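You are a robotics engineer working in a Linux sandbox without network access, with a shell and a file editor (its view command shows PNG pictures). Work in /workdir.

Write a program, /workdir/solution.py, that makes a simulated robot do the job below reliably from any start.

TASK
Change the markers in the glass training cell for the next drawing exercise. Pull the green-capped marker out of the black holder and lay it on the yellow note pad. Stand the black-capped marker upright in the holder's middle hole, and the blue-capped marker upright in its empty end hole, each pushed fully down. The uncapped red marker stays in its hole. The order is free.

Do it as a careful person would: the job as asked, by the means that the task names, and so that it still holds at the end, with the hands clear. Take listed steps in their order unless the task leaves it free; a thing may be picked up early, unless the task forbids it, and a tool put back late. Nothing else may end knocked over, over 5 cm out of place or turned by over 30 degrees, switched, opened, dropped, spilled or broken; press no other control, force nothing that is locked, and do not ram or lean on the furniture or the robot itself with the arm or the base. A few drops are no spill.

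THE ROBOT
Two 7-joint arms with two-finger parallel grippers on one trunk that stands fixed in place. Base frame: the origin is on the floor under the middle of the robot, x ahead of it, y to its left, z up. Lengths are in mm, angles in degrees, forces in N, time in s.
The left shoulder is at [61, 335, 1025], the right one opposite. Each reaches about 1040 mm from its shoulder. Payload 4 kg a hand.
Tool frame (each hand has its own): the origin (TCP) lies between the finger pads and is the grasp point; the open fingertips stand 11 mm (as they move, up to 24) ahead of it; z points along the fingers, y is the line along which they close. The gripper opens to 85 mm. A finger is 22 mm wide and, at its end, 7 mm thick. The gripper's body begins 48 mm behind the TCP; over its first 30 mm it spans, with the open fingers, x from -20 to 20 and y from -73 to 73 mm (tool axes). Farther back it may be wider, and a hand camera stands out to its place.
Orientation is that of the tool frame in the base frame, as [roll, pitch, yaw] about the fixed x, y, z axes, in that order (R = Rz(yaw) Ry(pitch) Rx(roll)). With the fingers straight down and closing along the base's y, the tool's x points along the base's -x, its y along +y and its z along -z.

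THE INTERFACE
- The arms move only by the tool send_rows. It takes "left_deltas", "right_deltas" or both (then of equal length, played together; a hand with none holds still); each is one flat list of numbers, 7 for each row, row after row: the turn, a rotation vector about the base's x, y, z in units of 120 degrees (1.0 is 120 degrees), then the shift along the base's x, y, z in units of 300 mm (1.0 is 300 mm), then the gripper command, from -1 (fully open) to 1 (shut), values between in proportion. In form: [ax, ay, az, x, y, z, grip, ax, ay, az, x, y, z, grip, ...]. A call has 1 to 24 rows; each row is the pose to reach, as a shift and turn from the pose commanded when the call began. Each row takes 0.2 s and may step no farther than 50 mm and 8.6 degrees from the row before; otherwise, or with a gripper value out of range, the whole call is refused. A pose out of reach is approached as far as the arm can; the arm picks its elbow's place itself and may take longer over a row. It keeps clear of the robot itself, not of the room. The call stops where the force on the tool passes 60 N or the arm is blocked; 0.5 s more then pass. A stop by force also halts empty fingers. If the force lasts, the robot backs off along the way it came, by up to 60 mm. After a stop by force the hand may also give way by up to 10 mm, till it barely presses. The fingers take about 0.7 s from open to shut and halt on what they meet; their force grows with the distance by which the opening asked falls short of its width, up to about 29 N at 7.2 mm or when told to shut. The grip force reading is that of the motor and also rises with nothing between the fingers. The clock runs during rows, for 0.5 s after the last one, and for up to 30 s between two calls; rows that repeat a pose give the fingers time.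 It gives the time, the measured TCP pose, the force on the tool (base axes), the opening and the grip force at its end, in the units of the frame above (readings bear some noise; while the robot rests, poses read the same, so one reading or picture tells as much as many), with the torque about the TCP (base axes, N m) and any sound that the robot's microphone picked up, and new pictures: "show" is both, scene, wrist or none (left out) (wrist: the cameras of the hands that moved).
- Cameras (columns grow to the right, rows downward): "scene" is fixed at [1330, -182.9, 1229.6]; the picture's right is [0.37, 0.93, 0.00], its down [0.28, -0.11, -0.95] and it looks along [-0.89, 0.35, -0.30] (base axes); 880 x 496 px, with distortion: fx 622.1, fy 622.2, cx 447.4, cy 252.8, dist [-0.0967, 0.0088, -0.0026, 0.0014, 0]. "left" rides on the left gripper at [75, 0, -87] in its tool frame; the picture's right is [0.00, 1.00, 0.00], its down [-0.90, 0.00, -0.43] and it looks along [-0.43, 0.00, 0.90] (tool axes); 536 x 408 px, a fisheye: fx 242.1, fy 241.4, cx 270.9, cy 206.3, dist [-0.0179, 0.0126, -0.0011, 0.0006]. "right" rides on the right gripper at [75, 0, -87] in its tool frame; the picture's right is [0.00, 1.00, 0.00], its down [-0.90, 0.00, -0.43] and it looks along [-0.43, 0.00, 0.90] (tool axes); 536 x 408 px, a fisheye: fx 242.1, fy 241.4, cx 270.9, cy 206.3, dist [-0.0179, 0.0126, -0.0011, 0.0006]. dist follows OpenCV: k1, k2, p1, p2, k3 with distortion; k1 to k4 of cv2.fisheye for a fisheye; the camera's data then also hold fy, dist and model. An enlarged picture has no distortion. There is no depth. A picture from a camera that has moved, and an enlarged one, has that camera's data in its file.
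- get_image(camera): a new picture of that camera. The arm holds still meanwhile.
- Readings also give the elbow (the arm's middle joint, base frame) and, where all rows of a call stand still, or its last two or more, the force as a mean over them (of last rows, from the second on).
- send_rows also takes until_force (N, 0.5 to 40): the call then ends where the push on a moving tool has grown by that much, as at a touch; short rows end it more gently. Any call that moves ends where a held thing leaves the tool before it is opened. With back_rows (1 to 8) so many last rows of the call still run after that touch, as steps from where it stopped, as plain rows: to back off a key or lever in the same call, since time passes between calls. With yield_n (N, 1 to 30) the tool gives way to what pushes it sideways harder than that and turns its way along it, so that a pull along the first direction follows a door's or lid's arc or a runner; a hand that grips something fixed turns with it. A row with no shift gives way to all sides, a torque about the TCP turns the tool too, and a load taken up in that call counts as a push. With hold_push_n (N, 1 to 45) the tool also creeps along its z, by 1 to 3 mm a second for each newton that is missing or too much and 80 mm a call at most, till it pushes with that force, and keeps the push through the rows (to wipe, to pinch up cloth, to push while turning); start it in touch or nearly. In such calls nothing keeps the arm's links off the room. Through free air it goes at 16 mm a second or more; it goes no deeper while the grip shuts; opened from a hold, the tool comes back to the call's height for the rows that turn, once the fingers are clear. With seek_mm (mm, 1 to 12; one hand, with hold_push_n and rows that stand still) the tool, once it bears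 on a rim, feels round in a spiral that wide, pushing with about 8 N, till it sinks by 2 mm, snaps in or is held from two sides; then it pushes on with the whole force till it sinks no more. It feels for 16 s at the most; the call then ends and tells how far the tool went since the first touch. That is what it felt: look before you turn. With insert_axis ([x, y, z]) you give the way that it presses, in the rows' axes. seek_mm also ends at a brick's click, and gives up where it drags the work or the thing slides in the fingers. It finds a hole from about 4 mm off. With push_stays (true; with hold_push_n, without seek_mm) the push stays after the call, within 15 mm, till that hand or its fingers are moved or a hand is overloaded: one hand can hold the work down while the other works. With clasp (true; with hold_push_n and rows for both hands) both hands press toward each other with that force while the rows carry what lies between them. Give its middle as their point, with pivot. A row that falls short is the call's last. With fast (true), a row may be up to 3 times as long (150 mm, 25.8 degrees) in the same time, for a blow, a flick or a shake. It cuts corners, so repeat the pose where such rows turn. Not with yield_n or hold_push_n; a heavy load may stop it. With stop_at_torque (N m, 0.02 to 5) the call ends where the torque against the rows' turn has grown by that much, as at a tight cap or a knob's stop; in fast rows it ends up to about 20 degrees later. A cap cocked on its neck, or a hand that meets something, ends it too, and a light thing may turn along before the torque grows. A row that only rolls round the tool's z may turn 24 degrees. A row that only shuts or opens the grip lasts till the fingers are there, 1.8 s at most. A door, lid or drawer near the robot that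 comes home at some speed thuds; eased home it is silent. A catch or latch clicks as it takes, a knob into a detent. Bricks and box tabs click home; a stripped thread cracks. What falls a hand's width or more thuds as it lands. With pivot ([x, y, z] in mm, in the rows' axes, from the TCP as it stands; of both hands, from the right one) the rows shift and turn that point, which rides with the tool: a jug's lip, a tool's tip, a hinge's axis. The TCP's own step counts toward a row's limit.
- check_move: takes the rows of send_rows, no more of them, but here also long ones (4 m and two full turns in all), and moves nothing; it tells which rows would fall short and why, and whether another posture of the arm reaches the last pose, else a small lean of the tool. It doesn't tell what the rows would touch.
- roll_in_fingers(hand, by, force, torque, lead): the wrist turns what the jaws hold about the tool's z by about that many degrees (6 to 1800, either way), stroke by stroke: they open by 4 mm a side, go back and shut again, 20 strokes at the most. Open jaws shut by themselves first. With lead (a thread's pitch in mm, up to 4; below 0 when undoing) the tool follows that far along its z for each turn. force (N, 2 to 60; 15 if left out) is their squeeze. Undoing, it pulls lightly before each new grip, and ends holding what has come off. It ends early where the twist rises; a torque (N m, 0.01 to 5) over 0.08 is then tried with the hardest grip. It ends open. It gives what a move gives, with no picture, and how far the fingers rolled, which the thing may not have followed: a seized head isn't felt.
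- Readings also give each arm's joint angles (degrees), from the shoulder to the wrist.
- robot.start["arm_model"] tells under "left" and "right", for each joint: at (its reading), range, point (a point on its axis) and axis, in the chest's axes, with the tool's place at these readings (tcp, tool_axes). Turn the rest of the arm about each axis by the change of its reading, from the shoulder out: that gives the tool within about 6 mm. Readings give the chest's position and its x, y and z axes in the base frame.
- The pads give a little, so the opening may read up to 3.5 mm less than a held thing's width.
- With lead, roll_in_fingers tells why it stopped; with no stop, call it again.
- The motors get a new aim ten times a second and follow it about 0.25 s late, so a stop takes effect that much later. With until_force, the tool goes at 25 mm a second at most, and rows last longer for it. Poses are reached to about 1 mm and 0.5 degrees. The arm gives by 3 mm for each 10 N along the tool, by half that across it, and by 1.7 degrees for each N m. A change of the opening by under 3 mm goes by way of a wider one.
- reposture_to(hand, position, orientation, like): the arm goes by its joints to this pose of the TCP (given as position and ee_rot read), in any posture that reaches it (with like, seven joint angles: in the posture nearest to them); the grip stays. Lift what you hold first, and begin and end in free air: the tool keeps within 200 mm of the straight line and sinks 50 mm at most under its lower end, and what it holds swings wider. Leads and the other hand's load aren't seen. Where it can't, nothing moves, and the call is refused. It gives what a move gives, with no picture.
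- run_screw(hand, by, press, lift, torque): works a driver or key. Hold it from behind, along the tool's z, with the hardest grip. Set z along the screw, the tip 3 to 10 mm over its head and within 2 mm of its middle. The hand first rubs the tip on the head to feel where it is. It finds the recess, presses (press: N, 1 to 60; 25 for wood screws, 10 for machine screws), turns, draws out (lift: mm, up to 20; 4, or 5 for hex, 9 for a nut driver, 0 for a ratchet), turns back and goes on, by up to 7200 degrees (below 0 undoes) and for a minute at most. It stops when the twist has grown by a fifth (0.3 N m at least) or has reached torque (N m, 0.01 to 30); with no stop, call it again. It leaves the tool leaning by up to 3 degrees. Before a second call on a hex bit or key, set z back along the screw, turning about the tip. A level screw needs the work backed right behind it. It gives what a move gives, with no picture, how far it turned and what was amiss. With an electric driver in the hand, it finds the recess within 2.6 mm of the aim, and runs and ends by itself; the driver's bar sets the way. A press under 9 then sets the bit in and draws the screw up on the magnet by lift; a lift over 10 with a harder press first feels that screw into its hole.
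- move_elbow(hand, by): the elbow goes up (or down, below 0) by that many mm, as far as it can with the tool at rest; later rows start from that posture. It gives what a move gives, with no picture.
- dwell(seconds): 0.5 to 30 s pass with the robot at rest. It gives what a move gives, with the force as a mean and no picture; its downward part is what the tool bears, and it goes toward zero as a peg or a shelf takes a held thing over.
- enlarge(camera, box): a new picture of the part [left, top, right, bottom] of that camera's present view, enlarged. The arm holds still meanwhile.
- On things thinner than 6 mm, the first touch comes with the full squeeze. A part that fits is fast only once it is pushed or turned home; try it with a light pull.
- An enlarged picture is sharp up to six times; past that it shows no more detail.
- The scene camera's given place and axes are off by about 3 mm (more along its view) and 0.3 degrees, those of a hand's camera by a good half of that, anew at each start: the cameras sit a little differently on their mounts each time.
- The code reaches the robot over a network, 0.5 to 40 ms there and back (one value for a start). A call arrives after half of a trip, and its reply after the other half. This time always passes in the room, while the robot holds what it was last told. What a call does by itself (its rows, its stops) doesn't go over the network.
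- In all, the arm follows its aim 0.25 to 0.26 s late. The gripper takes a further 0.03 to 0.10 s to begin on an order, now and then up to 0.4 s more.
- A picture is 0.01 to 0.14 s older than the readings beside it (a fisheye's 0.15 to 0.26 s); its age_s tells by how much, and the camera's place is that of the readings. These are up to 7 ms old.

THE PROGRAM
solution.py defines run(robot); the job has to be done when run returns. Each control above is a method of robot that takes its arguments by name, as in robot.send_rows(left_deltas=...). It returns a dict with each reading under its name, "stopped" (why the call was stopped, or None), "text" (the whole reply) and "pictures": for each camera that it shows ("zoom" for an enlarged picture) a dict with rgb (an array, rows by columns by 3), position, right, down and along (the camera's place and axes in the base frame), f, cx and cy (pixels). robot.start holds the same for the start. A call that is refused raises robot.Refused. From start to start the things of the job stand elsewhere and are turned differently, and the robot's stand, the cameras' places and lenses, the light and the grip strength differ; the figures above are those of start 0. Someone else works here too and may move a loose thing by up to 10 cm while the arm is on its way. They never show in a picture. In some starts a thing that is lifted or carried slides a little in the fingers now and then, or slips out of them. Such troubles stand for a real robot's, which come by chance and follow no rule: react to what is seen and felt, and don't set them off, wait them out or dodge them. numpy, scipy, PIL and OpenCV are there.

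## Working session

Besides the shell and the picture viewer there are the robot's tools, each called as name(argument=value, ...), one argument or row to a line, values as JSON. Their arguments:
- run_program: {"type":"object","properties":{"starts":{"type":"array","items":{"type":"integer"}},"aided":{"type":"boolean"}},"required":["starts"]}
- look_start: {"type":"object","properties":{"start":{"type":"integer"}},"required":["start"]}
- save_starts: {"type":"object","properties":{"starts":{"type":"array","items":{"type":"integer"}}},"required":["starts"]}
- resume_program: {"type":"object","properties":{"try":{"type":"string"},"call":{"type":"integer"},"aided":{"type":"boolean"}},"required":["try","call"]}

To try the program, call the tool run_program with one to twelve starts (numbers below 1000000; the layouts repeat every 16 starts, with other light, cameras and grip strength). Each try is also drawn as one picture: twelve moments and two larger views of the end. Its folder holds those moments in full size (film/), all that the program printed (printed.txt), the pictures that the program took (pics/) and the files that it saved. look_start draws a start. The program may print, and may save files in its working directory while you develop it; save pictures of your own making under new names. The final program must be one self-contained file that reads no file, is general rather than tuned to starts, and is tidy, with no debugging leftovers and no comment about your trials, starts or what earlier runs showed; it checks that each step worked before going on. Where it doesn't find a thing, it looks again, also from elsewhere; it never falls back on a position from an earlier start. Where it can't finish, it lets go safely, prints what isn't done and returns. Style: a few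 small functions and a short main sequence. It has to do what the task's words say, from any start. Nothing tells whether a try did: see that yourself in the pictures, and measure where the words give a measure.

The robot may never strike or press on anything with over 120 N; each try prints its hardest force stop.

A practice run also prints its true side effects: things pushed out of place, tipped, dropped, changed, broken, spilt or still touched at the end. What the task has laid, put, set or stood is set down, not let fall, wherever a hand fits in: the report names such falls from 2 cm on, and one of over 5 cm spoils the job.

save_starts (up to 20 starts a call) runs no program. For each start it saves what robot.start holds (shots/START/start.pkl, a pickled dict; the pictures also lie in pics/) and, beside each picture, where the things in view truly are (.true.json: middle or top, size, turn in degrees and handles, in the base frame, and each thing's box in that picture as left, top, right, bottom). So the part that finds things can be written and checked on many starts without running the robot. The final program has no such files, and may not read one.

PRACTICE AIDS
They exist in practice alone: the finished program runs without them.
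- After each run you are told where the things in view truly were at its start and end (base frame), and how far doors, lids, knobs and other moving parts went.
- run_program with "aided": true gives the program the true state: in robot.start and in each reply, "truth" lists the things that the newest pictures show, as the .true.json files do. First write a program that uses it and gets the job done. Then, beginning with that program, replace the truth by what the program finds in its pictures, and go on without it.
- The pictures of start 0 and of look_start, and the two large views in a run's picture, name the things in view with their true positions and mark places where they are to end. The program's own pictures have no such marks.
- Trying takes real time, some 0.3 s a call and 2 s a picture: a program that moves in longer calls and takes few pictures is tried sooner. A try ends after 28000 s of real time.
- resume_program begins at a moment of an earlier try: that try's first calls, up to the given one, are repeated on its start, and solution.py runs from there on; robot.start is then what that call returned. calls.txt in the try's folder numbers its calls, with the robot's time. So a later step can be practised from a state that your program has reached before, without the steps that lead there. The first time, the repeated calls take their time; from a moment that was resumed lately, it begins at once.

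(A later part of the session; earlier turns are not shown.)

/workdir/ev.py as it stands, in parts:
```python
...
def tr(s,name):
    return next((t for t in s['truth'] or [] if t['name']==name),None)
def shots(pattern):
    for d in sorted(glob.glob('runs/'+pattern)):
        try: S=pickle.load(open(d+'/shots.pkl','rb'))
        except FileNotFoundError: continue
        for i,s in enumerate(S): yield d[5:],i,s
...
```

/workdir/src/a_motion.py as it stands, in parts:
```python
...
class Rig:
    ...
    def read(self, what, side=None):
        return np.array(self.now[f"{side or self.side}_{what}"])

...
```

```bash
cd /workdir; for r in 009_start4 ; do echo == $r; sed -n 98,135p runs/$r/printed.txt | cut -c1-230; done; echo == 12; sed -n 90,103p runs/009_start12/printed.txt | cut -c1-260; echo == 26; sed -n 60,100p runs/009_start26/printed.txt | cut -c1-200; echo == 2; sed -n 36,56p runs/009_start2/printed.txt | cut -c1-200
```

```text
== 009_start4
     lying blue score 0.83 [702.  168.7 850.8 841.9 174.  850.8] ERR [ 1.9 -1.   0.9  2.  -0.7 -1.6] 
     leans [  37.1   30.2   26.6 5075.3 5115.2 5130.5 5115.3 5076.1]
     leans [4946.  2317.9 1080.4   17.5   18.3    4.4    7.7   11.1]
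TAKE blue lean -15
#81 t155 transfer/take/take/travel p[ 675.7  145.6 1051. ] F[-0.1  0.1  0.4] w32.1   
#82 t156 transfer/take/take/travel p[ 725.   158.9 1007.2] F[ 0.1 -0.4 -0.2] w32.1   
#83 t157 transfer/take/take/travel p[773.9 171.1 962.1] F[-0.4 -0.6  0.1] w32.1   
#85 SHOT 11 transfer/take/take/look [('green mar', [631.0, -25.0, 859.0]), ('note pad', [623.0, -22.0, 850.0]), ('black mar', [779.0, 333.0, 943.0]), ('blue mark', [766.0, 172.0, 851.0]), ('black mar', [789.0, 332.0, 876.0])]
     lying blue score 0.92 [701.5 169.  850.8 841.4 173.8 850.8] ERR [ 1.4 -0.7  0.9  1.4 -0.9 -1.6] 
#86 t160 transfer/take/take/move p[773.2 171.  889.7] F[ 0.1 -0.2 -0.1] w32.1   
#87 t164 transfer/take/take/move p[774.  171.5 870.4] F[-0.1  0.6  0.4] w32.1  stopped in row 19 (left hand): the force on the tool changed by as much as was asked; the commanded pose now lies on the row's line, as far along as t 
#88 t165 transfer/take/take/move p[774.  171.6 872.5] F[ 0.6 -0.8 -0.4] w32.1   
#89 t167 transfer/take/take/fingers p[774.  171.6 872.5] F[ 0.6 -0.6  0.5] w10.0   
#90 t169 transfer/take/take/move p[773.4 172.1 963.6] F[ 0.4  0.3 -0.7] w10.0 inhand [-1.3 -0.  -1.3 -1.3  0.2  1.7]  
#91 t172 transfer/lay/travel p[728.6 178.  964. ] F[ 0.6 -0.1 -0.2] w10.0 inhand [-2.4 -0.5 -0.5 -2.4  0.7  1.6]  
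#92 t173 transfer/lay/travel p[683.4 185.7 963. ] F[-0.8 -0.6 -0.7] w10.0 inhand [-1.4  0.4  0.  -1.4  0.1  1.2]  
#93 t175 transfer/lay/travel p[638.2 193.1 962.9] F[ 0.  -0.4  0.8] w10.0 inhand [-2.2 -0.3 -0.3 -2.3  0.2  2.2]  
#95 SHOT 12 transfer/lay/measure_held/look [('green mar', [631.0, -25.0, 859.0]), ('note pad', [623.0, -22.0, 850.0]), ('black mar', [779.0, 333.0, 943.0]), ('blue mark', [634.0, 186.0, 941.0]), ('black mar', [789.0, 332.0, 876.0]
#96 SHOT 13 transfer/lay/measure_held [('green mar', [631.0, -25.0, 859.0]), ('note pad', [623.0, -22.0, 850.0]), ('black mar', [779.0, 333.0, 943.0]), ('blue mark', [634.0, 186.0, 941.0]), ('black mar', [789.0, 332.0, 876.0])]
#97 t177 transfer/lay/move p[637.8 193.6 888.9] F[-0.9  0.1  0.2] w0.2 inhand [ -0.7   0.1 -17.3  -0.8   0.8 -14.8]  
Trying again: the marker slipped out of the fingers
#98 t179 let_go/fingers p[638.2 194.4 889.9] F[ 0.7 -0.6  0.2] w32.1   
#99 t182 let_go/move p[637.9 192.2 958. ] F[0.9 0.9 0.8] w32.1   
#100 t184 survey/travel p[ 633.7  172.4 1003.7] F[ 0.4 -1.2  0.1] w32.1   
#101 t186 survey/travel p[ 630.1  153.2 1049.1] F[ 0.5  0.1 -0.1] w32.1   
#102 t188 survey/travel p[ 626.4  133.4 1095.5] F[ 1.  -0.5 -0.9] w32.1   
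#104 SHOT 14 survey/look [('green mar', [631.0, -25.0, 859.0]), ('note pad', [623.0, -22.0, 850.0]), ('black mar', [779.0, 333.0, 943.0]), ('blue mark', [634.0, 188.0, 851.0]), ('black mar', [789.0, 332.0, 876.0])]
     holder score 0.94 (array([790.3, 327.5, 845. ]), np.float64(-0.6))
     pad score 0.82 (array([624.1, -22. , 852. ]), np.float64(109.2))
     lying green score 0.79 [670.6 -79.8 857.8 591.6  35.8 857.8] ERR [ 3.3  0.3 -0.1  1.4 -0.9 -2.6] 
     standing black score 0.67 [ 777.3  325.2  877.1  783.4  335.  1016.6] ERR [-1.7 -7.8  0.1  4.4  2.  -0.4] 
     lying blue score 0.85 [602.  130.6 850.8 674.9 250.1 850.8] ERR [ 2.1 -0.9  0.9  2.7 -1.2 -1.6] 
     leans [  37.5   30.9   25.4   22.4   27.8   32.2 4156.5 5175.3]
     leans [5045.  2324.6 1079.2   23.9    9.7    4.8    8.1   11.5]
TAKE blue lean 20
Trying again: no clear way for the arm
#105 t193 let_go/fingers p[ 626.5  133.5 1095.3] F[-0.6  0.4  0.3] w32.1   
#106 t194 survey/travel p[ 626.5  133.5 1095.3] F[ 1.1 -0.3  0.5] w32.1   
== 12
#76 t146 survey/travel p[ 605.   182.  1077.8] F[-0.4 -0.3  0.1] w32.1   
#77 t148 survey/travel p[ 576.9  139.  1095.5] F[-0.3  0.6  0.5] w32.1   
#79 SHOT 10 survey/look [('green mar', [627.0, 5.0, 859.0]), ('note pad', [627.0, 8.0, 850.0]), ('black mar', [728.0, 332.0, 943.0]), ('blue mark', [716.0, 172.0, 851.0]), ('black mar', [739.0, 332.0, 876.0])]
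     holder score 1.00 (array([737.8, 327.2, 845. ]), np.float64(-1.1))
     pad score 0.94 (array([624.8,   7.8, 852. ]), np.float64(51.6))
     lying green score 0.84 [617.3 -61.5 857.8 636.6  77.1 857.8] ERR [-1.4 -1.  -1.2  0.3 -1.3 -1.2] 
     standing black score 0.70 [ 723.3  324.2  877.1  730.7  334.5 1016.6] ERR [-4.7 -7.8  0.1  2.7  2.5 -0.4] 
     lying blue score 0.85 [649.9 168.6 850.8 789.8 174.3 850.8] ERR [-0.1 -1.   0.9 -0.1 -0.4 -1.6] 
     leans [  37.1   30.3   26.1   45.  6189.4 6602.5 6185.2 5127.3]
     leans [4866.1 2307.9 1077.2   16.5   13.1    4.9    8.1   11.6]
TAKE blue lean 0
Trying again: no clear way for the arm
#80 t154 let_go/fingers p[ 576.8  138.9 1095.1] F[-0.2  0.4  0.7] w32.1   
#81 t154 survey/travel p[ 576.8  138.9 1095.1] F[0.2 0.3 0.5] w32.1   
== 26
TAKE black lean 20
#47 t92 transfer/take/take/travel p[ 507.5 -328.8 1062.3] F[ 0.3  0.4 -0.9] w32.1   
#48 t94 transfer/take/take/travel p[ 545.5 -304.9 1029. ] F[0.6 0.  0.2] w32.1   
#49 t96 transfer/take/take/travel p[ 582.8 -281.1  995.4] F[-0.4  0.1  0.4] w32.1   
#50 t98 transfer/take/take/travel p[ 620.6 -257.8  962.8] F[ 0.2 -0.6  0.3] w32.1   
#52 SHOT 5 transfer/take/take/look [('green mar', [426.0, -474.0, 859.0]), ('note pad', [427.0, -479.0, 850.0]), ('black mar', [621.0, -259.0, 851.0]), ('blue mark', [593.0, -420.0, 851.0]), ('black m
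     lying black score 0.93 [ 683.3 -229.8  850.8  558.4 -293.1  850.8] ERR [ 3.8 -1.2  0.9  3.1  0.1 -1.6] 
#53 t102 transfer/take/take/move p[ 619.2 -261.9  890.2] F[0.  0.  0.3] w32.1   
#54 t106 transfer/take/take/move p[ 619.3 -261.9  870.7] F[-0.4  1.5  0.1] w32.1  stopped in row 19 (right hand): the force on the tool changed by as much as was asked; the commanded pose now lies on 
#55 t107 transfer/take/take/move p[ 619.3 -262.1  873.1] F[0.1 0.2 0.3] w32.1   
#56 t109 transfer/take/take/fingers p[ 619.3 -262.2  873.1] F[-0.1 -0.6  0.4] w10.6   
#57 t111 transfer/take/take/move p[ 619.4 -261.7  961.1] F[-0.1 -1.   0.1] w10.6 inhand [ 3.4  1.8 -1.3  3.4 -0.8  1.4]  
#58 t113 transfer/insert/travel p[ 619.5 -298.7  970.2] F[-0.1  0.3 -0.1] w9.9 inhand [ 3.   0.2  0.5  3.  -0.3  1.2]  
#59 t115 transfer/insert/travel p[ 621.  -332.4  978.7] F[-0.2 -0.3 -0.1] w9.9 inhand [ 3.3  0.5 -1.9  3.2 -1.   1.8]  
#60 t117 transfer/insert/travel p[ 625.2 -359.9  986.4] F[ 0.1 -0.5 -0.7] w9.9 inhand [ 3.5  1.4 -0.4  3.5 -0.6  1.9]  
#61 t119 transfer/insert/travel p[ 630.7 -383.8  995.3] F[-0.3 -0.3 -0.6] w9.9 inhand [ 3.4  0.2 -0.9  3.4 -0.   1.3]  
#62 t121 transfer/insert/travel p[ 638.9 -403.7 1003.7] F[-0.3 -0.3  0.8] w0.0 inhand [ -81.8   -8.3   39.3 -212.   -85.   -77.4]  
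Trying again: the marker slipped out of the fingers
#63 t122 let_go/fingers p[ 639.  -403.5 1003.9] F[ 0.4 -0.2 -0.4] w31.9   
#64 t125 survey/travel p[ 605.4 -392.4 1022.2] F[-0.6 -0.1  0.4] w31.9   
#65 t127 survey/travel p[ 571.6 -382.9 1040.7] F[ 0.9  0.  -0.2] w31.9   
#66 t129 survey/travel p[ 537.5 -372.3 1059.1] F[-0.1 -0.2  0.6] w31.9   
#67 t131 survey/travel p[ 503.5 -362.1 1076.8] F[-0.4  0.   0.1] w31.9   
#68 t133 survey/travel p[ 469.6 -351.8 1095.4] F[ 0.7  0.6 -0.6] w31.9   
#70 SHOT 6 survey/look [('green mar', [426.0, -474.0, 859.0]), ('note pad', [427.0, -479.0, 850.0]), ('black mar', [683.0, -428.0, 851.0]), ('blue mark', [593.0, -420.0, 851.0]), ('black mar', [722.0,
     holder score 0.90 (array([ 725.4, -319.6,  845. ]), np.float64(-42.7))
     pad score 0.77 (array([ 429.1, -474.8,  852. ]), np.float64(-16.6))
     lying green score 0.81 [ 372.7 -435.7  857.8  490.9 -510.7  857.8] ERR [ 2.3  2.8 -1.2  2.5  3.1 -1.2] 
     lying black score 0.80 [ 622.4 -422.9  850.8  762.4 -427.9  850.8] ERR [ 5.4  2.8  0.9  5.4  2.7 -1.6] 
     lying blue score 0.81 [ 547.7 -372.4  850.8  650.7 -467.3  850.8] ERR [ 3.1  2.8  0.9  3.4  3.  -1.6] 
     leans [   38.     31.4    28.1    29.7  3079.2  6165.1 10468.2  8209. ]
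     leans [4525.6 3509.9 2159.7   29.4   21.5   14.    16.2   20. ]
TAKE black lean 0
#71 t140 transfer/take/take/travel p[ 525.9 -369.2 1061.6] F[-0.1 -0.2  0.3] w31.9   
#72 t142 transfer/take/take/travel p[ 582.3 -388.4 1027.5] F[ 0.  -0.5 -0.7] w31.9   
#73 t144 transfer/take/take/travel p[ 638.5 -407.2  993.9] F[-0.3 -0.5  0.3] w31.9   
#74 t145 transfer/take/take/travel p[ 694.3 -425.5  960.2] F[-0.8 -0.1  0.5] w31.9   
#76 SHOT 7 transfer/take/take/look [('green mar', [426.0, -474.0, 859.0]), ('note pad', [427.0, -479.0, 850.0]), ('black mar', [683.0, -428.0, 851.0]), ('blue mark', [593.0, -420.0, 851.0]), ('black m
     lying black score 0.92 [ 615.8 -421.8  850.8  755.7 -427.6  850.8] ERR [-1.2  3.8  0.9 -1.2  3.  -1.6] 
#77 t149 transfer/take/take/move p[ 687.7 -424.4  887.4] F[-0.2 -0.5 -1.5] w31.9   
#78 t154 transfer/take/take/move p[ 687.3 -424.5  868.6] F[ 0.1 -0.2  0.1] w31.9  stopped in row 19 (right hand): the force on the tool changed by as much as was asked; the commanded pose now lies on 
== 2
#28 t58 transfer/lay/travel p[686.3 130.  997.2] F[ 0.4 -0.5  0.2] w11.1 inhand [-0.6  0.6 -2.3 -0.7 -1.   2.3]  
#29 t60 transfer/lay/travel p[690.3  86.7 994.5] F[ 0.1 -0.2  0.5] w11.1 inhand [-0.5 -0.  -1.2 -0.5 -0.9  2.9]  
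#30 t62 transfer/lay/travel p[693.1  42.3 990.6] F[-0.4 -0.4 -0.2] w11.1 inhand [-0.7  0.8 -1.6 -0.8 -0.4  2.1]  
#31 t64 transfer/lay/travel p[695.9  -1.3 985.9] F[-0.6  0.  -0.1] w11.1 inhand [-1.  -0.3 -0.2 -1.   0.   2.4]  
#32 t66 transfer/lay/travel p[698.5 -44.  981.4] F[0.2 0.1 0.1] w11.1 inhand [-1.1  0.6 -0.3 -1.1 -0.5  1.5]  
#33 t68 transfer/lay/travel p[701.3 -86.1 975.8] F[-0.6 -0.7 -0.6] w11.1 inhand [-0.8  1.1 -0.  -0.8 -0.9  1.9]  
#34 t70 transfer/lay/travel p[ 704.  -129.   969.9] F[-0.8  0.9  0. ] w11.1 inhand [-1.   0.6 -2.3 -1.1 -0.5  2.9]  
#36 SHOT 2 transfer/lay/measure_held/look [('green mar', [711.0, -128.0, 948.0]), ('note pad', [709.0, -132.0, 848.0]), ('black mar', [622.0, 256.0, 851.0]), ('blue mark', [716.0, 122.0, 851.0]), ('bl
#37 SHOT 3 transfer/lay/measure_held [('green mar', [711.0, -128.0, 948.0]), ('note pad', [709.0, -132.0, 848.0]), ('black mar', [622.0, 256.0, 851.0]), ('blue mark', [716.0, 122.0, 851.0]), ('black m
#38 t73 transfer/lay/move p[ 703.8 -129.2  896. ] F[ 0.1  0.3 -0.2] w11.1 inhand [-0.2  0.1 -2.6 -0.3 -0.6  2.9]  
#39 t77 transfer/lay/move p[ 704.  -129.7  878.7] F[-0.3  0.1  0.6] w11.1 inhand [-0.9  2.2 -1.1 -1.  -1.5  1.9] stopped in row 18 (left hand): the force on the tool changed by as much as was asked; t
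#40 t79 transfer/lay/release/fingers p[ 704.  -129.7  878.7] F[ 0.6 -0.2  0.1] w31.7   
#41 t82 transfer/lay/release/move p[ 703.4 -128.9  966.8] F[-0.6  0.2 -1.2] w31.7   
#42 t83 let_go/fingers p[ 703.5 -129.4  967.8] F[ 0.   0.8 -0.2] w31.7   
#43 t86 let_go/move p[ 700.9 -128.  1025.5] F[ 0.2  0.4 -0.6] w31.7   
Trying again: the arm fell short: None
#44 t88 let_go/fingers p[ 701.2 -127.6 1025.9] F[-0.4  0.7  0.3] w31.7   
#45 t90 survey/travel p[ 681.1  -92.8 1037.8] F[-0.9 -0.5 -0.2] w31.7   
#46 t92 survey/travel p[ 660.6  -57.2 1049.5] F[-1.  -0.5 -1.1] w31.7   
#47 t94 survey/travel p[ 641.2  -22.2 1060.7] F[ 0.4 -0.3 -0.4] w31.7   
#48 t96 survey/travel p[ 621.2   13.5 1071.7] F[-0.4 -0.1 -0.3] w31.7   
```

```bash
cd /workdir; ls runs/009_start5 runs/009_start5/film; cat runs/009_start5/*.txt | grep -v '^#' | grep -v '^ ' | grep -v '^[0-9]' | head -40 | cut -c1-400; cat sheet.py; cat tplan.py
```

```text
runs/009_start5:
calls.txt
film
film.png
pics
printed.txt
shots.pkl
solution.py

runs/009_start5/film:
00_0s.png
01_29s.png
02_54s.png
03_79s.png
04_107s.png
05_135s.png
06_169s.png
07_210s.png
08_263s.png
09_328s.png
10_407s.png
11_481s.png
cell (array([565.,  75., 845.]), np.float64(-1.5))
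TAKE green lean 20
TAKE black lean 20
Trying again: the marker slipped out of the fingers
TAKE black lean 30
TAKE blue lean -15
TAKE blue lean 10
Trying again: the marker slipped out of the fingers
TAKE blue lean -15
TAKE blue lean 20
Not done: blue
cpu 51.567531257
"""sheet.py run:idx,idx run:idx ... -> pics/a.png"""
import pickle,sys,glob,numpy as np
from PIL import Image,ImageDraw
ims=[]
for a in sys.argv[1:]:
    run,_,idx=a.partition(':'); d=sorted(glob.glob('runs/'+run))[0]
    S=pickle.load(open(d+'/shots.pkl','rb'))
    for i in ([int(v) for v in idx.split(',')] if idx else range(len(S))):
        im=Image.fromarray(S[i]['pic']['rgb']); ImageDraw.Draw(im).text((3,3),f"{run} {i} {S[i]['tag'][-40:]}",fill=(255,0,0)); ims.append(im)
W=Image.new('RGB',(536*3,410*((len(ims)+2)//3)))
for i,im in enumerate(ims): W.paste(im,(536*(i%3),410*(i//3)))
W.save('pics/a.png')
"""Offline check of planning on the saved starts with a fake robot."""
exec(open('src/a_motion.py').read()); exec(open('src/b_vision.py').read()); exec(open('src/c_steps.py').read())
import pickle,time,json,sys,glob
np.set_printoptions(precision=0,suppress=True,linewidth=200)
class Fake:
    Refused=KeyError
    def __init__(s,start): s.start=start; s.now=dict(start)
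    def reposture_to(s,hand,position,orientation,like):
        s.now=dict(s.now); s.now[hand+'_position']=position; s.now[hand+'_ee_rot']=orientation; s.now[hand+'_joint angles']=like; s.now['stopped']=None; return s.now
for n in map(int,sys.argv[1:]):
    st=pickle.load(open(f'shots/{n}/start.pkl','rb'))
    tr={}
    for f in glob.glob(f'shots/{n}/**/*.true.json',recursive=True):
        j=json.load(open(f)); j=j if isinstance(j,list) else j.get('things',j)
        for t in j: tr[t['name']]=t
    cell=find_cell(st['pictures'].values()); rig=Rig(Fake(st),cell)
    idle, working = sorted(rig.arms, key=lambda side: -np.linalg.norm(rig.arms[side].point[1] - carry(cell, [[150, 150, 0]])))
    rig.use(idle); park(rig); rig.use(working)
    C=cell@inv(frame(567.5,26.5,FLOOR,-1.5))
    H=C@frame(789,282,845,.6)
    rig.seen={'holder':H}
    rig.seen.update(red=goals(rig.seen,'red')[0],green=goals(rig.seen,'end')[0],black=C@frame(672,255,FLOOR+RADIUS,-107.8)@frame(-66),blue=C@frame(766,122,FLOOR+RADIUS,2)@frame(-66))
    p=tr.get('note pad'); rig.seen['pad']=frame(*p['centre'][:2],FLOOR+7,p['yaw']+90) if p else C@frame(695,-78,FLOOR+7,20)
    print(n,working,cell[:3,3],p and (p['centre'],p['yaw'],p.get('size')))
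    print('  views',rig.postures([[cell@frame(*v,0,-15,180)] for v in VIEWS],60)[0])
    for c in JOBS:
        t=time.time()
        rig.held=None; rig.travel([[rig.cell @ frame(*VIEWS[0], yaw, -15, 180)] for yaw in (0, -10)])
        places=goals(rig.seen,JOBS[c]); a=best_leans(rig,turned(rig.seen[c])); b=best_leans(rig,places)
        print('  ',c,a.clip(0,999),b.clip(0,999),round(time.time()-t,1))
        del rig.seen[c]
        if (a+b).min()>TOUCH:
            t=time.time(); rig.held=inv(grip_on(LEANS[a.argmin()])); sp=free_spots(rig)
            cs=[rig.postures([way(s,g) for s in sp])[0] for g in (inv(rig.held),grip_on(20))]
            print('     relay',[( (inv(cell)@s@frame(72))[:2,3], round(np.degrees(np.arctan2(*(inv(cell)@s)[1::-1,0])))) for s in sp[:3]],cs,round(time.time()-t,1))
        rig.seen[c]=places[2]
```

```bash
cd /workdir; cat > e2.py <<'E'
import re,glob,numpy as np
np.set_printoptions(precision=1,suppress=True,linewidth=200)
for f in sorted(glob.glob('runs/00[789]*/printed.txt')):
    seq=[];name=''
    def flush():
        if seq:
            a=np.array([s[1] for s in seq]); mid=(a[:,:3]+a[:,3:])/2; pit=np.degrees((a[:,5]-a[:,2])/140)
            ok=np.abs(mid).max(1)<14
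            print(f[5:-12],name,'n',len(a),'t',seq[0][0],seq[-1][0],'x',mid[ok,0].min().round(1),mid[ok,0].max().round(1),'z',mid[ok,2].min().round(1),mid[ok,2].max().round(1),'pitch',pit[ok].min().round(1),pit[ok].max().round(1),'' if ok.all() else 'SLIP')
    for l in open(f):
        if l.startswith('TAKE'): flush(); seq=[]; name=l.strip()
        m=re.search(r' t(\d+) .*inhand \[([^\]]*)\]',l)
        if m: seq.append((int(m[1]),[float(v) for v in m[2].split()]))
    flush()
E
python e2.py
```

```text
008_start0 TAKE green lean 20 n 13 t 50 78 x -0.4 0.4 z 0.8 1.6 pitch 2.2 3.4 
008_start0 TAKE black lean 20 n 49 t 128 243 x 1.2 2.4 z -0.4 1.0 pitch -0.1 1.9 
008_start0 TAKE black lean 20 n 20 t 286 336 x 1.2 2.2 z -0.1 0.9 pitch 0.0 1.4 
008_start0 TAKE black lean 20 n 31 t 376 456 x 1.4 2.3 z -0.2 0.8 pitch 0.0 1.6 
008_start0 TAKE black lean 20 n 19 t 498 547 x 1.2 2.3 z -0.2 0.8 pitch 0.3 1.6 
008_start0 TAKE black lean 20 n 12 t 586 616 x 1.4 2.2 z -0.1 0.8 pitch -0.2 1.6 
008_start0 TAKE black lean 20 n 16 t 659 696 x -1.4 -0.0 z -3.8 -2.6 pitch -1.7 2.4 
008_start1 TAKE green lean 20 n 8 t 47 63 x 0.2 1.2 z 0.6 1.6 pitch 0.7 1.3 
008_start1 TAKE black lean 20 n 13 t 107 139 x 1.5 2.4 z -0.3 1.2 pitch -0.2 1.6 
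008_start1 TAKE blue lean 0 n 10 t 177 201 x 0.4 1.1 z 0.0 1.1 pitch 0.3 1.5 
008_start10 TAKE green lean 20 n 10 t 49 68 x -0.2 0.4 z 4.4 5.3 pitch 2.7 3.8 
008_start10 TAKE black lean 20 n 33 t 108 174 x -1.9 -0.8 z 0.0 1.4 pitch -0.7 1.1 
008_start10 TAKE black lean 20 n 34 t 217 287 x -1.0 -0.0 z -0.2 0.6 pitch -0.5 1.6 
008_start10 TAKE black lean 20 n 47 t 339 426 x -1.9 -0.8 z -0.2 1.0 pitch -0.2 1.3 
008_start10 TAKE black lean 20 n 46 t 471 551 x -0.7 0.6 z -0.3 1.1 pitch -0.6 1.4 
008_start10 TAKE black lean 20 n 46 t 595 675 x -0.8 0.4 z -0.4 0.8 pitch -0.1 1.7 
008_start10 TAKE black lean 20 n 32 t 721 786 x -1.0 -0.2 z -0.4 0.9 pitch -1.2 1.4 
009_start11 TAKE green lean 20 n 13 t 50 78 x -0.6 0.4 z 1.8 2.8 pitch 2.8 4.7 
009_start11 TAKE black lean 20 n 21 t 130 178 x 0.1 1.2 z -0.2 1.0 pitch 0.0 1.6 
009_start11 TAKE blue lean -15 n 6 t 231 244 x -0.1 0.6 z 0.5 1.0 pitch 0.1 1.1 
009_start11 TAKE blue lean 10 n 9 t 295 317 x -0.6 0.4 z 0.0 0.8 pitch 0.1 1.7 
009_start12 TAKE green lean 20 n 8 t 47 60 x -0.6 0.0 z 1.2 1.5 pitch 2.5 3.5 
009_start12 TAKE black lean 20 n 11 t 107 135 x -0.8 -0.1 z -0.2 0.8 pitch 0.1 1.1 
009_start13 TAKE green lean 20 n 8 t 48 63 x -0.8 0.2 z 5.6 6.2 pitch 1.2 2.5 
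009_start13 TAKE black lean 20 n 16 t 114 151 x -1.5 -0.5 z -0.4 0.6 pitch 0.1 1.1 
009_start13 TAKE blue lean -15 n 7 t 188 202 x -1.4 -0.3 z 0.2 0.9 pitch 0.1 1.1 
009_start13 TAKE blue lean 20 n 9 t 240 263 x -2.7 -1.6 z 0.0 0.6 pitch 0.1 1.1 
009_start2 TAKE green lean 30 n 13 t 50 77 x -1.1 -0.2 z 0.0 1.1 pitch 0.7 2.3 
009_start2 TAKE black lean 20 n 13 t 128 160 x 1.6 2.7 z 0.0 0.8 pitch -0.2 0.8 
009_start2 TAKE blue lean -15 n 7 t 196 212 x 1.7 1.9 z 1.0 1.6 pitch 0.1 1.1 
009_start2 TAKE blue lean 20 n 10 t 246 270 x 0.8 2.0 z -0.0 0.9 pitch -0.1 1.5 
009_start26 TAKE green lean 20 n 10 t 52 71 x -2.0 1.0 z 2.0 3.8 pitch -0.2 2.0 
009_start26 TAKE black lean 20 n 6 t 111 121 x 3.0 3.5 z -0.0 0.8 pitch 0.3 1.5 SLIP
009_start26 TAKE black lean 0 n 38 t 158 241 x 1.1 2.1 z -0.4 0.5 pitch -0.0 1.6 
009_start26 TAKE blue lean 10 n 23 t 281 334 x 1.8 2.8 z -0.3 0.7 pitch 0.0 1.6 
009_start3 TAKE green lean 20 n 8 t 44 59 x 0.2 1.0 z 3.4 4.2 pitch 0.9 2.5 
009_start3 TAKE black lean 20 n 12 t 118 147 x -1.3 -0.5 z 0.8 1.6 pitch 0.3 1.0 
009_start3 TAKE blue lean -15 n 7 t 193 208 x -1.4 -0.8 z -0.1 0.7 pitch 0.4 1.6 
009_start3 TAKE blue lean 20 n 12 t 245 275 x -0.8 0.3 z -0.1 0.6 pitch -0.3 1.5 
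009_start4 TAKE green lean 20 n 8 t 46 60 x -0.5 0.4 z 3.2 4.2 pitch 3.0 4.3 
009_start4 TAKE black lean 20 n 11 t 109 136 x -2.2 -0.9 z -0.1 1.0 pitch -0.3 1.6 
009_start4 TAKE blue lean -15 n 5 t 169 177 x -2.4 -1.3 z 0.2 1.0 pitch 0.5 1.2 SLIP
009_start5 TAKE green lean 20 n 8 t 48 62 x -0.8 0.4 z 2.4 3.6 pitch 1.8 2.9 
009_start5 TAKE black lean 20 n 10 t 109 130 x -1.8 -0.5 z -0.7 0.8 pitch 0.1 1.3 SLIP
009_start5 TAKE black lean 30 n 29 t 173 236 x -2.2 0.5 z -3.2 0.8 pitch -0.7 1.1 
009_start5 TAKE blue lean -15 n 6 t 294 307 x -1.2 -0.1 z 0.1 0.5 pitch 0.0 1.1 
009_start5 TAKE blue lean 10 n 4 t 341 347 x -1.0 -0.1 z 0.1 0.4 pitch 0.8 1.1 SLIP
009_start5 TAKE blue lean -15 n 7 t 375 390 x -1.2 -0.4 z -0.0 0.8 pitch 0.1 1.6 
009_start5 TAKE blue lean 20 n 12 t 428 456 x 0.4 1.2 z -0.5 0.6 pitch 0.2 1.6 
009_start6 TAKE green lean 20 n 9 t 46 62 x -1.2 0.2 z -0.6 0.4 pitch 1.0 2.2 
009_start6 TAKE black lean 20 n 12 t 112 142 x -0.8 0.3 z 0.3 1.0 pitch 0.4 1.7 
009_start6 TAKE blue lean -15 n 6 t 178 191 x 0.6 1.4 z 0.7 1.2 pitch 0.9 1.4 
009_start6 TAKE blue lean 20 n 9 t 227 250 x -0.1 0.5 z 0.2 0.8 pitch 0.0 2.0 
009_start7 TAKE green lean 20 n 12 t 56 82 x 0.0 1.1 z 2.4 3.2 pitch 2.5 3.7 
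009_start7 TAKE black lean 20 n 39 t 134 215 x -1.6 -0.5 z -0.3 0.8 pitch 0.0 1.6 
009_start7 TAKE blue lean -15 n 6 t 251 264 x -1.5 -1.1 z 1.2 2.2 pitch -0.0 1.0 
009_start7 TAKE blue lean 20 n 12 t 316 344 x -1.9 -0.9 z -0.6 0.4 pitch 0.1 1.3 
009_start8 TAKE green lean 40 n 8 t 60 75 x -1.2 0.2 z 1.8 2.7 pitch 1.2 3.1 
009_start8 TAKE black lean 20 n 12 t 135 166 x 0.0 1.2 z 1.0 1.7 pitch -0.3 1.4 
009_start8 TAKE blue lean -15 n 7 t 201 215 x -0.4 0.7 z -0.3 0.8 pitch -0.1 1.4 
009_start8 TAKE blue lean 20 n 9 t 259 281 x -1.1 -0.0 z 0.2 1.0 pitch -0.3 1.3 
009_start9 TAKE green lean 20 n 12 t 47 72 x 0.0 0.8 z 2.3 3.6 pitch 0.1 1.2 
009_start9 TAKE black lean 20 n 24 t 122 175 x -1.6 0.0 z -0.4 0.4 pitch -0.2 1.6 
009_start9 TAKE blue lean -15 n 6 t 210 224 x -1.2 -0.1 z 0.8 1.4 pitch 0.0 1.0 
009_start9 TAKE blue lean 20 n 9 t 258 281 x -0.5 0.3 z 0.5 1.3 pitch 0.0 1.2 
```

```bash
cd /workdir; grep -h -A0 "tail-hole" runs/009*/printed.txt | wc -l; for r in runs/009*; do echo == $r; grep -e "hole score" -e "tail-hole" -e TAKE $r/printed.txt | sed -e 's/.*inhand \(\[[^]]*\]\) tail-hole \(\[[^]]*\]\) *\(stopped\)\?.*/   \2 \3/' | awk '/TAKE/{t=$0;next} /hole score/{print t, $0; n=0; next} {if ($0 ~ /stopped/ || $0 ~ /-1[0-9]\./) printf "%s |", $0} END{print ""}' | sed -e 's/np.float64//' -e 's/  */ /g' -e 's/|TAKE/\nTAKE/g' ; done
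```

```text
281
== runs/009_start11
TAKE black lean 20 hole score 0.86 (array([779.2, 279.9, 907. ]), (-1.3))
 [ 2.7 -1.9 0. ] stopped | [ 2.8 -3.9 0. ] stopped | [ 4.7 -2.1 0. ] stopped | [ 0.6 -0.9 -10. ] | [ 0.7 -0.9 -30. ] stopped 
TAKE blue lean 10 hole score 0.84 (array([740.6, 279.5, 907. ]), (-0.9))
 [ 3.2 -0.4 -10. ] | [ 1. -2.5 -30. ] stopped |
== runs/009_start12
TAKE black lean 20 hole score 0.90 (array([727.5, 331. , 907. ]), (-0.6))
 [ 1.7 -1.9 -10. ] | [ -0.3 0.1 -30. ] stopped |
== runs/009_start13
TAKE black lean 20 hole score 0.96 (array([780.5, 380.7, 907. ]), (2.8))
 [2.5 0.3 0. ] stopped | [ 2.6 -2.8 -12. ] | [ 2.6 -2.8 -30. ] stopped 
TAKE blue lean 20 hole score 0.97 (array([741.7, 380.6, 907. ]), (2.0))
 [ 3. 0.3 -13. ] | [ 0.8 1.6 -30. ] stopped |
== runs/009_start2
TAKE black lean 20 hole score 0.87 (array([726., 281., 907.]), (-0.1))
 [ -1.5 -0.9 -30. ] stopped 
TAKE blue lean 20 hole score 0.88 (array([687.4, 280.1, 907. ]), (-0.3))
 [ -0.8 -0.3 -30. ] stopped |
== runs/009_start26
TAKE black lean 0 hole score 0.91 (array([ 712.5, -311.2, 907. ]), (-42.7))
 [-4. 3.2 0. ] stopped | [-2.5 0.3 0. ] stopped | [-4.1 5.9 0. ] stopped | [-7. 3.1 0. ] stopped | [-1.2 3.2 0. ] stopped | [-3.3 -3.3 0. ] stopped | [-2.7 8.8 0. ] stopped | [-6.1 -0.4 0. ] stopped | [-0.5 5.3 0. ] stopped | [ -2.7 -2.7 -30. ] stopped 
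TAKE blue lean 10 hole score 0.90 (array([ 683.7, -285. , 907. ]), (-44.8))
 [-4.5 -0.1 0. ] stopped | [-2.9 -1.4 0. ] stopped | [-5.2 3.5 0. ] stopped | [-5.7 1.4 0. ] stopped | [ -0.1 1.4 -30. ] stopped |
== runs/009_start3
TAKE black lean 20 hole score 0.90 (array([778.5, 381.6, 907. ]), (-0.3))
 [ 1.7 -0.9 -11. ] | [ 1.7 -0.9 -30. ] stopped 
TAKE blue lean 20 hole score 0.92 (array([739.8, 381.6, 907. ]), (-0.2))
 [ 2.2 1.7 -10. ] | [ 2.2 -0.5 -30. ] stopped |
== runs/009_start4
TAKE black lean 20 hole score 0.85 (array([779. , 332.9, 907. ]), (-0.5))
 [ 2.7 2.3 -13. ] | [ 0.5 1.1 -30. ] stopped |
== runs/009_start5
TAKE black lean 20 hole score 0.78 (array([777.2, 333.4, 907. ]), (0.3))
 [ 67.8 -350.4 -57.2] stopped 
TAKE black lean 30 hole score 0.78 (array([777.5, 333.7, 907. ]), (-3.3))
 [3.7 3.1 0. ] stopped | [1.7 2.1 0. ] stopped | [3.6 7.3 0. ] stopped | [0.6 5.1 0. ] stopped | [3.5 1.1 0. ] stopped | [ -1.5 2.3 -12. ] | [ -1.5 1.1 -30. ] stopped 
TAKE blue lean 20 hole score 0.80 (array([738.4, 333.1, 907. ]), (-3.0))
 [-1. 1.5 0. ] stopped | [ -0.8 -1.5 -10. ] | [ 0.2 0.7 -30. ] stopped |
== runs/009_start6
TAKE black lean 20 hole score 0.90 (array([777.9, 279.7, 907. ]), (2.3))
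 [ 1.6 -2.9 -11. ] | [ 1.7 -1.7 -30. ] stopped 
TAKE blue lean 20 hole score 0.91 (array([739.2, 278.8, 907. ]), (3.9))
 [ 1.1 -3.5 -10. ] | [ 1.1 -3.5 -30. ] stopped |
== runs/009_start7
TAKE black lean 20 hole score 0.88 (array([726.2, 285.2, 907. ]), (-0.8))
 [-1.5 4.3 0. ] stopped | [-3.5 3.3 0. ] stopped | [0.6 5.1 0. ] stopped | [-3.4 5.3 0. ] stopped | [1.7 2.1 0. ] stopped | [-5.5 -0.8 0. ] stopped | [4.7 6.1 0. ] stopped | [-4.3 4.3 0. ] stopped | [3.7 5.3 0. ] stopped | [ -1.5 -1.9 -11. ] | [ -0.3 -1.9 -30. ] stopped 
TAKE blue lean 20 hole score 0.89 (array([687.4, 284.2, 907. ]), (-2.1))
 [-0.8 2.5 0. ] stopped | [ -1.8 2.7 -11. ] | [ -0.8 2.7 -30. ] stopped |
== runs/009_start8
TAKE black lean 20 hole score 0.92 (array([777.5, 282.6, 907. ]), (-1.1))
 [ 0.7 -0.9 -30. ] stopped 
TAKE blue lean 20 hole score 0.93 (array([738.6, 282.3, 907. ]), (-0.9))
 [ -1. 0.5 -11. ] | [ -1. 0.5 -30. ] stopped |
== runs/009_start9
TAKE black lean 20 hole score 0.91 (array([776. , 283.5, 907. ]), (-0.0))
 [-1.5 1.1 0. ] stopped | [-3.5 1.3 0. ] stopped | [0.6 5.3 0. ] stopped | [-3.5 4.3 0. ] stopped | [ -0.5 1.3 -11. ] | [ 0.7 -0.9 -30. ] stopped 
TAKE blue lean 20 hole score 0.92 (array([737. , 282.6, 907. ]), (-0.2))
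 [ -0.8 -0.5 -10. ] | [ -0.8 -0.5 -30. ] stopped |
```

```bash
cd /workdir; sed -n 100,125p runs/009_start5/printed.txt | cut -c1-170 | grep -v SHOT; python sheet.py 009_start5:2,3,6,10,12,13,30,31,42
```

```text
TAKE black lean 30
#78 t149 transfer/take/take/travel p[ 652.6  110.5 1072.3] F[-0.4 -0.4 -0.6] w32.0   
#79 t151 transfer/take/take/travel p[ 677.5   88.7 1050.9] F[ 0.9  0.4 -0.2] w32.0   
#80 t153 transfer/take/take/travel p[ 702.8   65.9 1028.1] F[-0.1  1.1  0.8] w32.0   
#81 t155 transfer/take/take/travel p[ 728.3   44.3 1006.3] F[-0.4 -0.9  0.3] w32.0   
#82 t157 transfer/take/take/travel p[753.1  22.2 984.4] F[-0.5  0.7  0.2] w32.0   
#83 t159 transfer/take/take/travel p[778.7  -0.4 962.6] F[ 0.6 -0.2  0.3] w32.0   
     lying black score 0.92 [848.9 -20.4 850.8 711.4   6.  850.8] ERR [-0.  -2.6  0.9  0.2 -1.2 -1.6] 
#86 t164 transfer/take/take/move p[779.2  -6.9 891. ] F[0.7 0.2 0.2] w32.0   
#87 t168 transfer/take/take/move p[777.8  -6.4 870.7] F[0.  0.2 0.5] w32.0  stopped in row 20 (left hand): the force on the tool changed by as much as was asked; the comm
#88 t169 transfer/take/take/move p[777.7  -6.4 872.8] F[-0.3  1.   0.1] w32.0   
#89 t171 transfer/take/take/fingers p[777.7  -6.4 872.8] F[0.8 0.7 1. ] w10.4   
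#90 t173 transfer/take/take/move p[779.1  -6.8 963. ] F[ 0.6 -0.3 -0.6] w10.4 inhand [-0.1  0.5 -0.9 -0.1 -0.5  1.1]  
#91 t176 transfer/insert/travel p[771.5  18.1 967. ] F[-0.7  0.1  0.3] w10.4 inhand [ 0.1  2.2  0.9  0.1 -1.2  0.7]  
#92 t178 transfer/insert/travel p[765.   44.2 972. ] F[-0.2  0.  -0.1] w10.0 inhand [ 0.5 -0.5 -1.5  0.5  0.8 -0.1]  
#93 t180 transfer/insert/travel p[758.3  70.5 976.7] F[ 0.5 -0.2  0.4] w10.0 inhand [-0.   1.2 -1.1 -0.  -0.2 -0.9]  
#94 t182 transfer/insert/travel p[751.9  96.6 980.9] F[ 0.4 -0.5  1.4] w10.0 inhand [-0.  -0.2  0.1 -0.   0.3 -1.7]  
#95 t185 transfer/insert/travel p[745.4 122.3 985.6] F[0.2 0.5 0.1] w10.0 inhand [-1.1 -0.4 -2.3 -1.1  0.1 -1.9]  
#96 t187 transfer/insert/travel p[738.3 148.7 990.3] F[-0.8  0.   0.4] w10.0 inhand [-0.5 -1.  -2.4 -0.6  0.3 -2.1]  
#97 t189 transfer/insert/travel p[732.  175.4 995. ] F[ 0.7 -0.2  0. ] w10.0 inhand [-2.1 -0.9 -2.6 -2.1 -0.  -1.9]  
#98 t191 transfer/insert/travel p[724.8 201.2 999.4] F[ 1.   0.4 -0.7] w10.0 inhand [-1.7 -0.6 -2.9 -1.8 -0.2 -2.3]  
#99 t194 transfer/insert/travel p[ 718.3  227.2 1003.7] F[-0.5  0.2 -0.2] w10.0 inhand [-1.8 -0.5 -2.7 -1.8  0.6 -2.3]  
     hole score 0.78 (array([777.5, 333.7, 907. ]), np.float64(-3.3))
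```

View /workdir/pics/a.png

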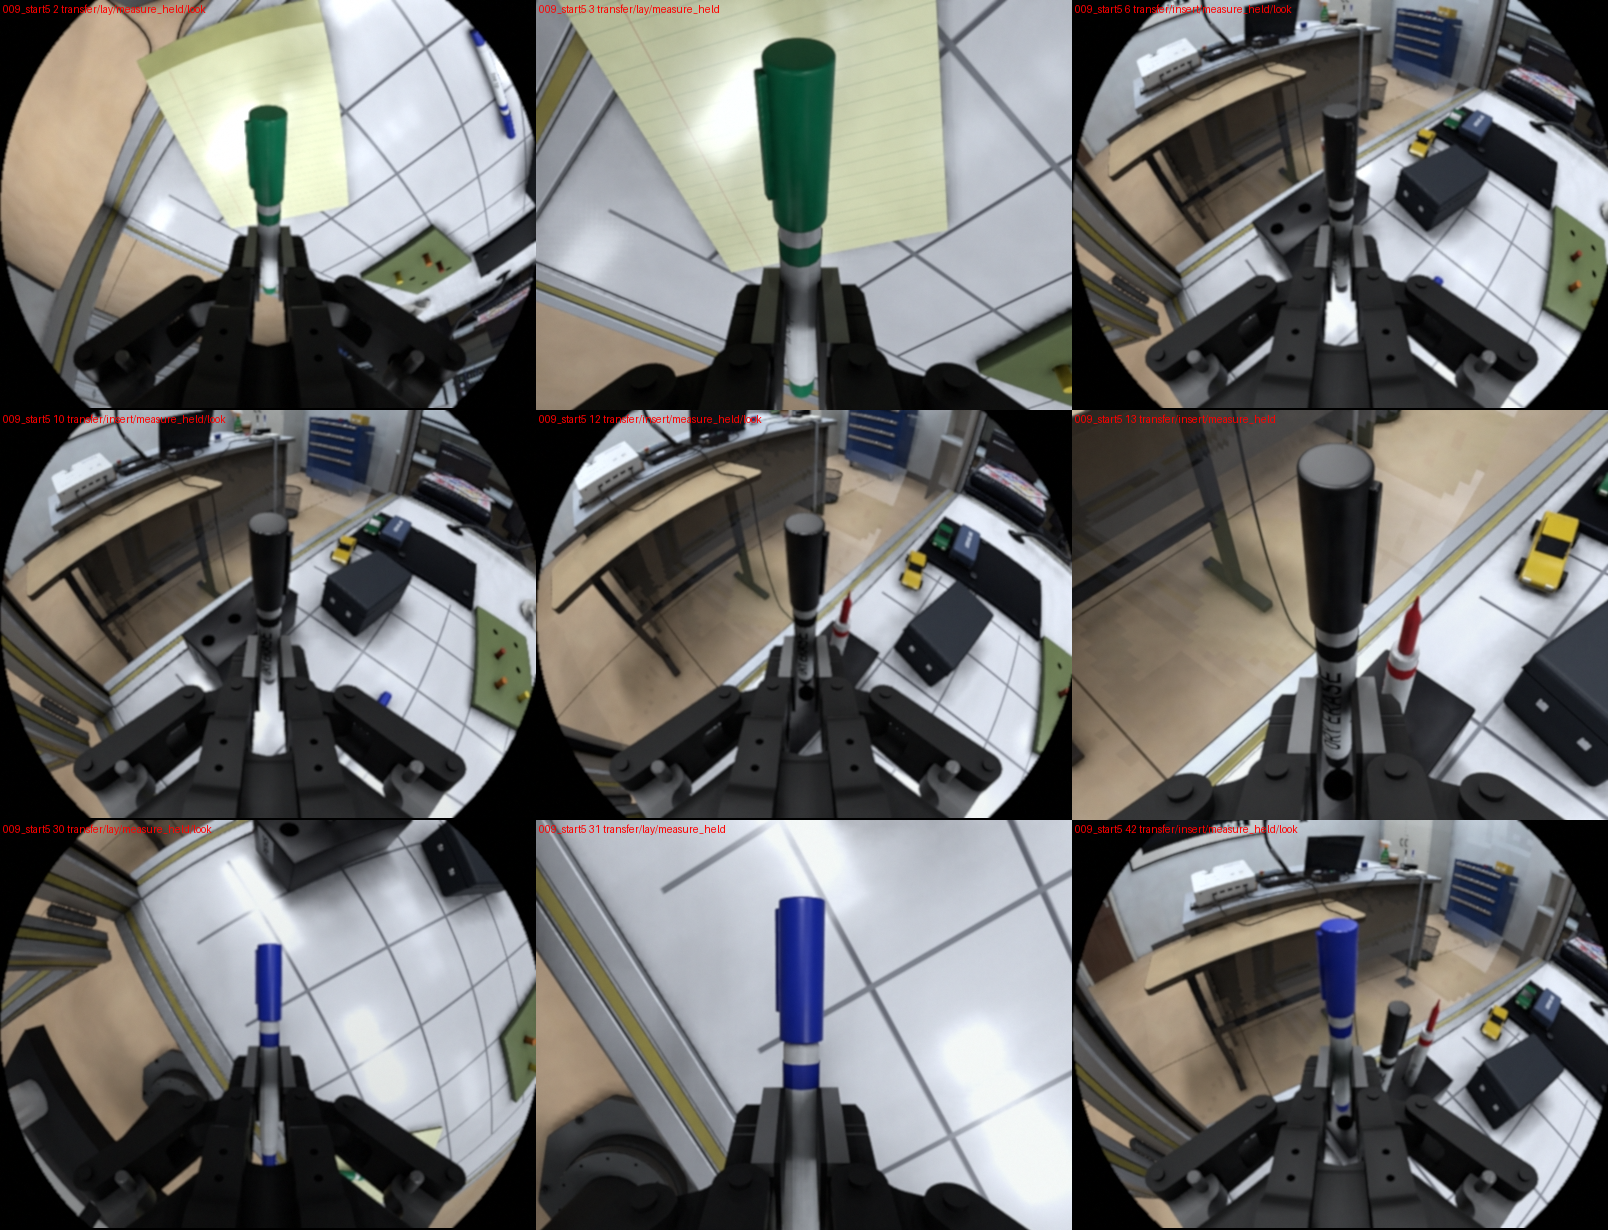

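```bash
cd /workdir; cat > e3.py <<'E'
exec(open('ev.py').read())
last={}
for run,i,s in shots('00[89]*'):
    for name in ('note pad','black marker holder','green marker','black marker','blue marker'):
        t=tr(s,name)
        if t is None: continue
        k=(run,name); v=np.r_[t['centre'],t.get('yaw',0)]
        if k in last and 'marker'!=name[-6:] and np.abs(v-last[k]).max()>4: print(run,i,s['tag'],name,last[k],v)
        if k in last and 'marker'==name[-6:] and np.abs(v-last[k])[:3].max()>4 and v[2]<865 and last[k][2]<865: print(run,i,s['tag'],name,last[k],v)
        last[k]=v
E
python e3.py; grep -e "pad score" -e SHOT runs/009_start3/printed.txt | cut -c1-220 | head -12; python sheet.py 009_start3:0,2,4 009_start8:0,1,2
```

```text
009_start26 6 survey/look black marker [ 621. -259.  851.  114.] [ 683. -428.  851.   88.]
009_start5 8 survey/look blue marker [766. 172. 851. -90.] [766. 149. 851.  89.]
009_start5 34 survey/look blue marker [634. 187. 851. 148.] [756. 233. 851.  96.]
#13 SHOT 0 survey/look [('green mar', [739.0, 381.0, 943.0]), ('note pad', [667.0, 35.0, 850.0]), ('black mar', [672.0, 355.0, 851.0]), ('blue mark', [766.0, 222.0, 851.0]), ('black mar', [789.0, 382.0, 876.0])]
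     pad score 0.75 (array([603.4,  48.7, 852. ]), np.float64(167.9))
#18 SHOT 1 transfer/take/take/look [('green mar', [739.0, 381.0, 943.0]), ('note pad', [667.0, 35.0, 850.0]), ('black mar', [672.0, 355.0, 851.0]), ('blue mark', [766.0, 222.0, 851.0]), ('black mar', [789.0, 382.0, 876.0
#29 SHOT 2 transfer/lay/measure_held/look [('green mar', [606.0, 46.0, 951.0]), ('note pad', [667.0, 35.0, 850.0]), ('black mar', [672.0, 355.0, 851.0]), ('blue mark', [766.0, 222.0, 851.0]), ('black mar', [789.0, 382.0,
#30 SHOT 3 transfer/lay/measure_held [('green mar', [606.0, 46.0, 951.0]), ('note pad', [667.0, 35.0, 850.0]), ('black mar', [672.0, 355.0, 851.0]), ('blue mark', [766.0, 222.0, 851.0]), ('black mar', [789.0, 382.0, 876.
#44 SHOT 4 survey/look [('green mar', [606.0, 45.0, 860.0]), ('note pad', [667.0, 34.0, 850.0]), ('black mar', [672.0, 355.0, 851.0]), ('blue mark', [766.0, 222.0, 851.0]), ('black mar', [789.0, 382.0, 876.0])]
     pad score 0.75 (array([606.9,  46.5, 852. ]), np.float64(167.3))
#48 SHOT 5 survey/look [('green mar', [606.0, 45.0, 860.0]), ('note pad', [667.0, 34.0, 850.0]), ('black mar', [672.0, 355.0, 851.0]), ('blue mark', [766.0, 222.0, 851.0]), ('black mar', [789.0, 382.0, 876.0])]
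#54 SHOT 6 survey/look [('green mar', [606.0, 45.0, 860.0]), ('note pad', [667.0, 34.0, 850.0]), ('black mar', [672.0, 355.0, 851.0]), ('blue mark', [766.0, 222.0, 851.0])]
#61 SHOT 7 transfer/take/take/look [('green mar', [606.0, 45.0, 860.0]), ('note pad', [667.0, 34.0, 850.0]), ('black mar', [672.0, 355.0, 851.0]), ('blue mark', [766.0, 222.0, 851.0]), ('black mar', [789.0, 382.0, 876.0]
#75 SHOT 8 transfer/insert/measure_held/look [('green mar', [606.0, 45.0, 860.0]), ('note pad', [667.0, 34.0, 850.0]), ('black mar', [718.0, 299.0, 995.0]), ('blue mark', [766.0, 222.0, 851.0]), ('black mar', [789.0, 382
#76 SHOT 9 transfer/insert/measure_held [('green mar', [606.0, 45.0, 860.0]), ('note pad', [667.0, 34.0, 850.0]), ('black mar', [718.0, 299.0, 995.0]), ('blue mark', [766.0, 222.0, 851.0]), ('black mar', [789.0, 382.0, 8
```

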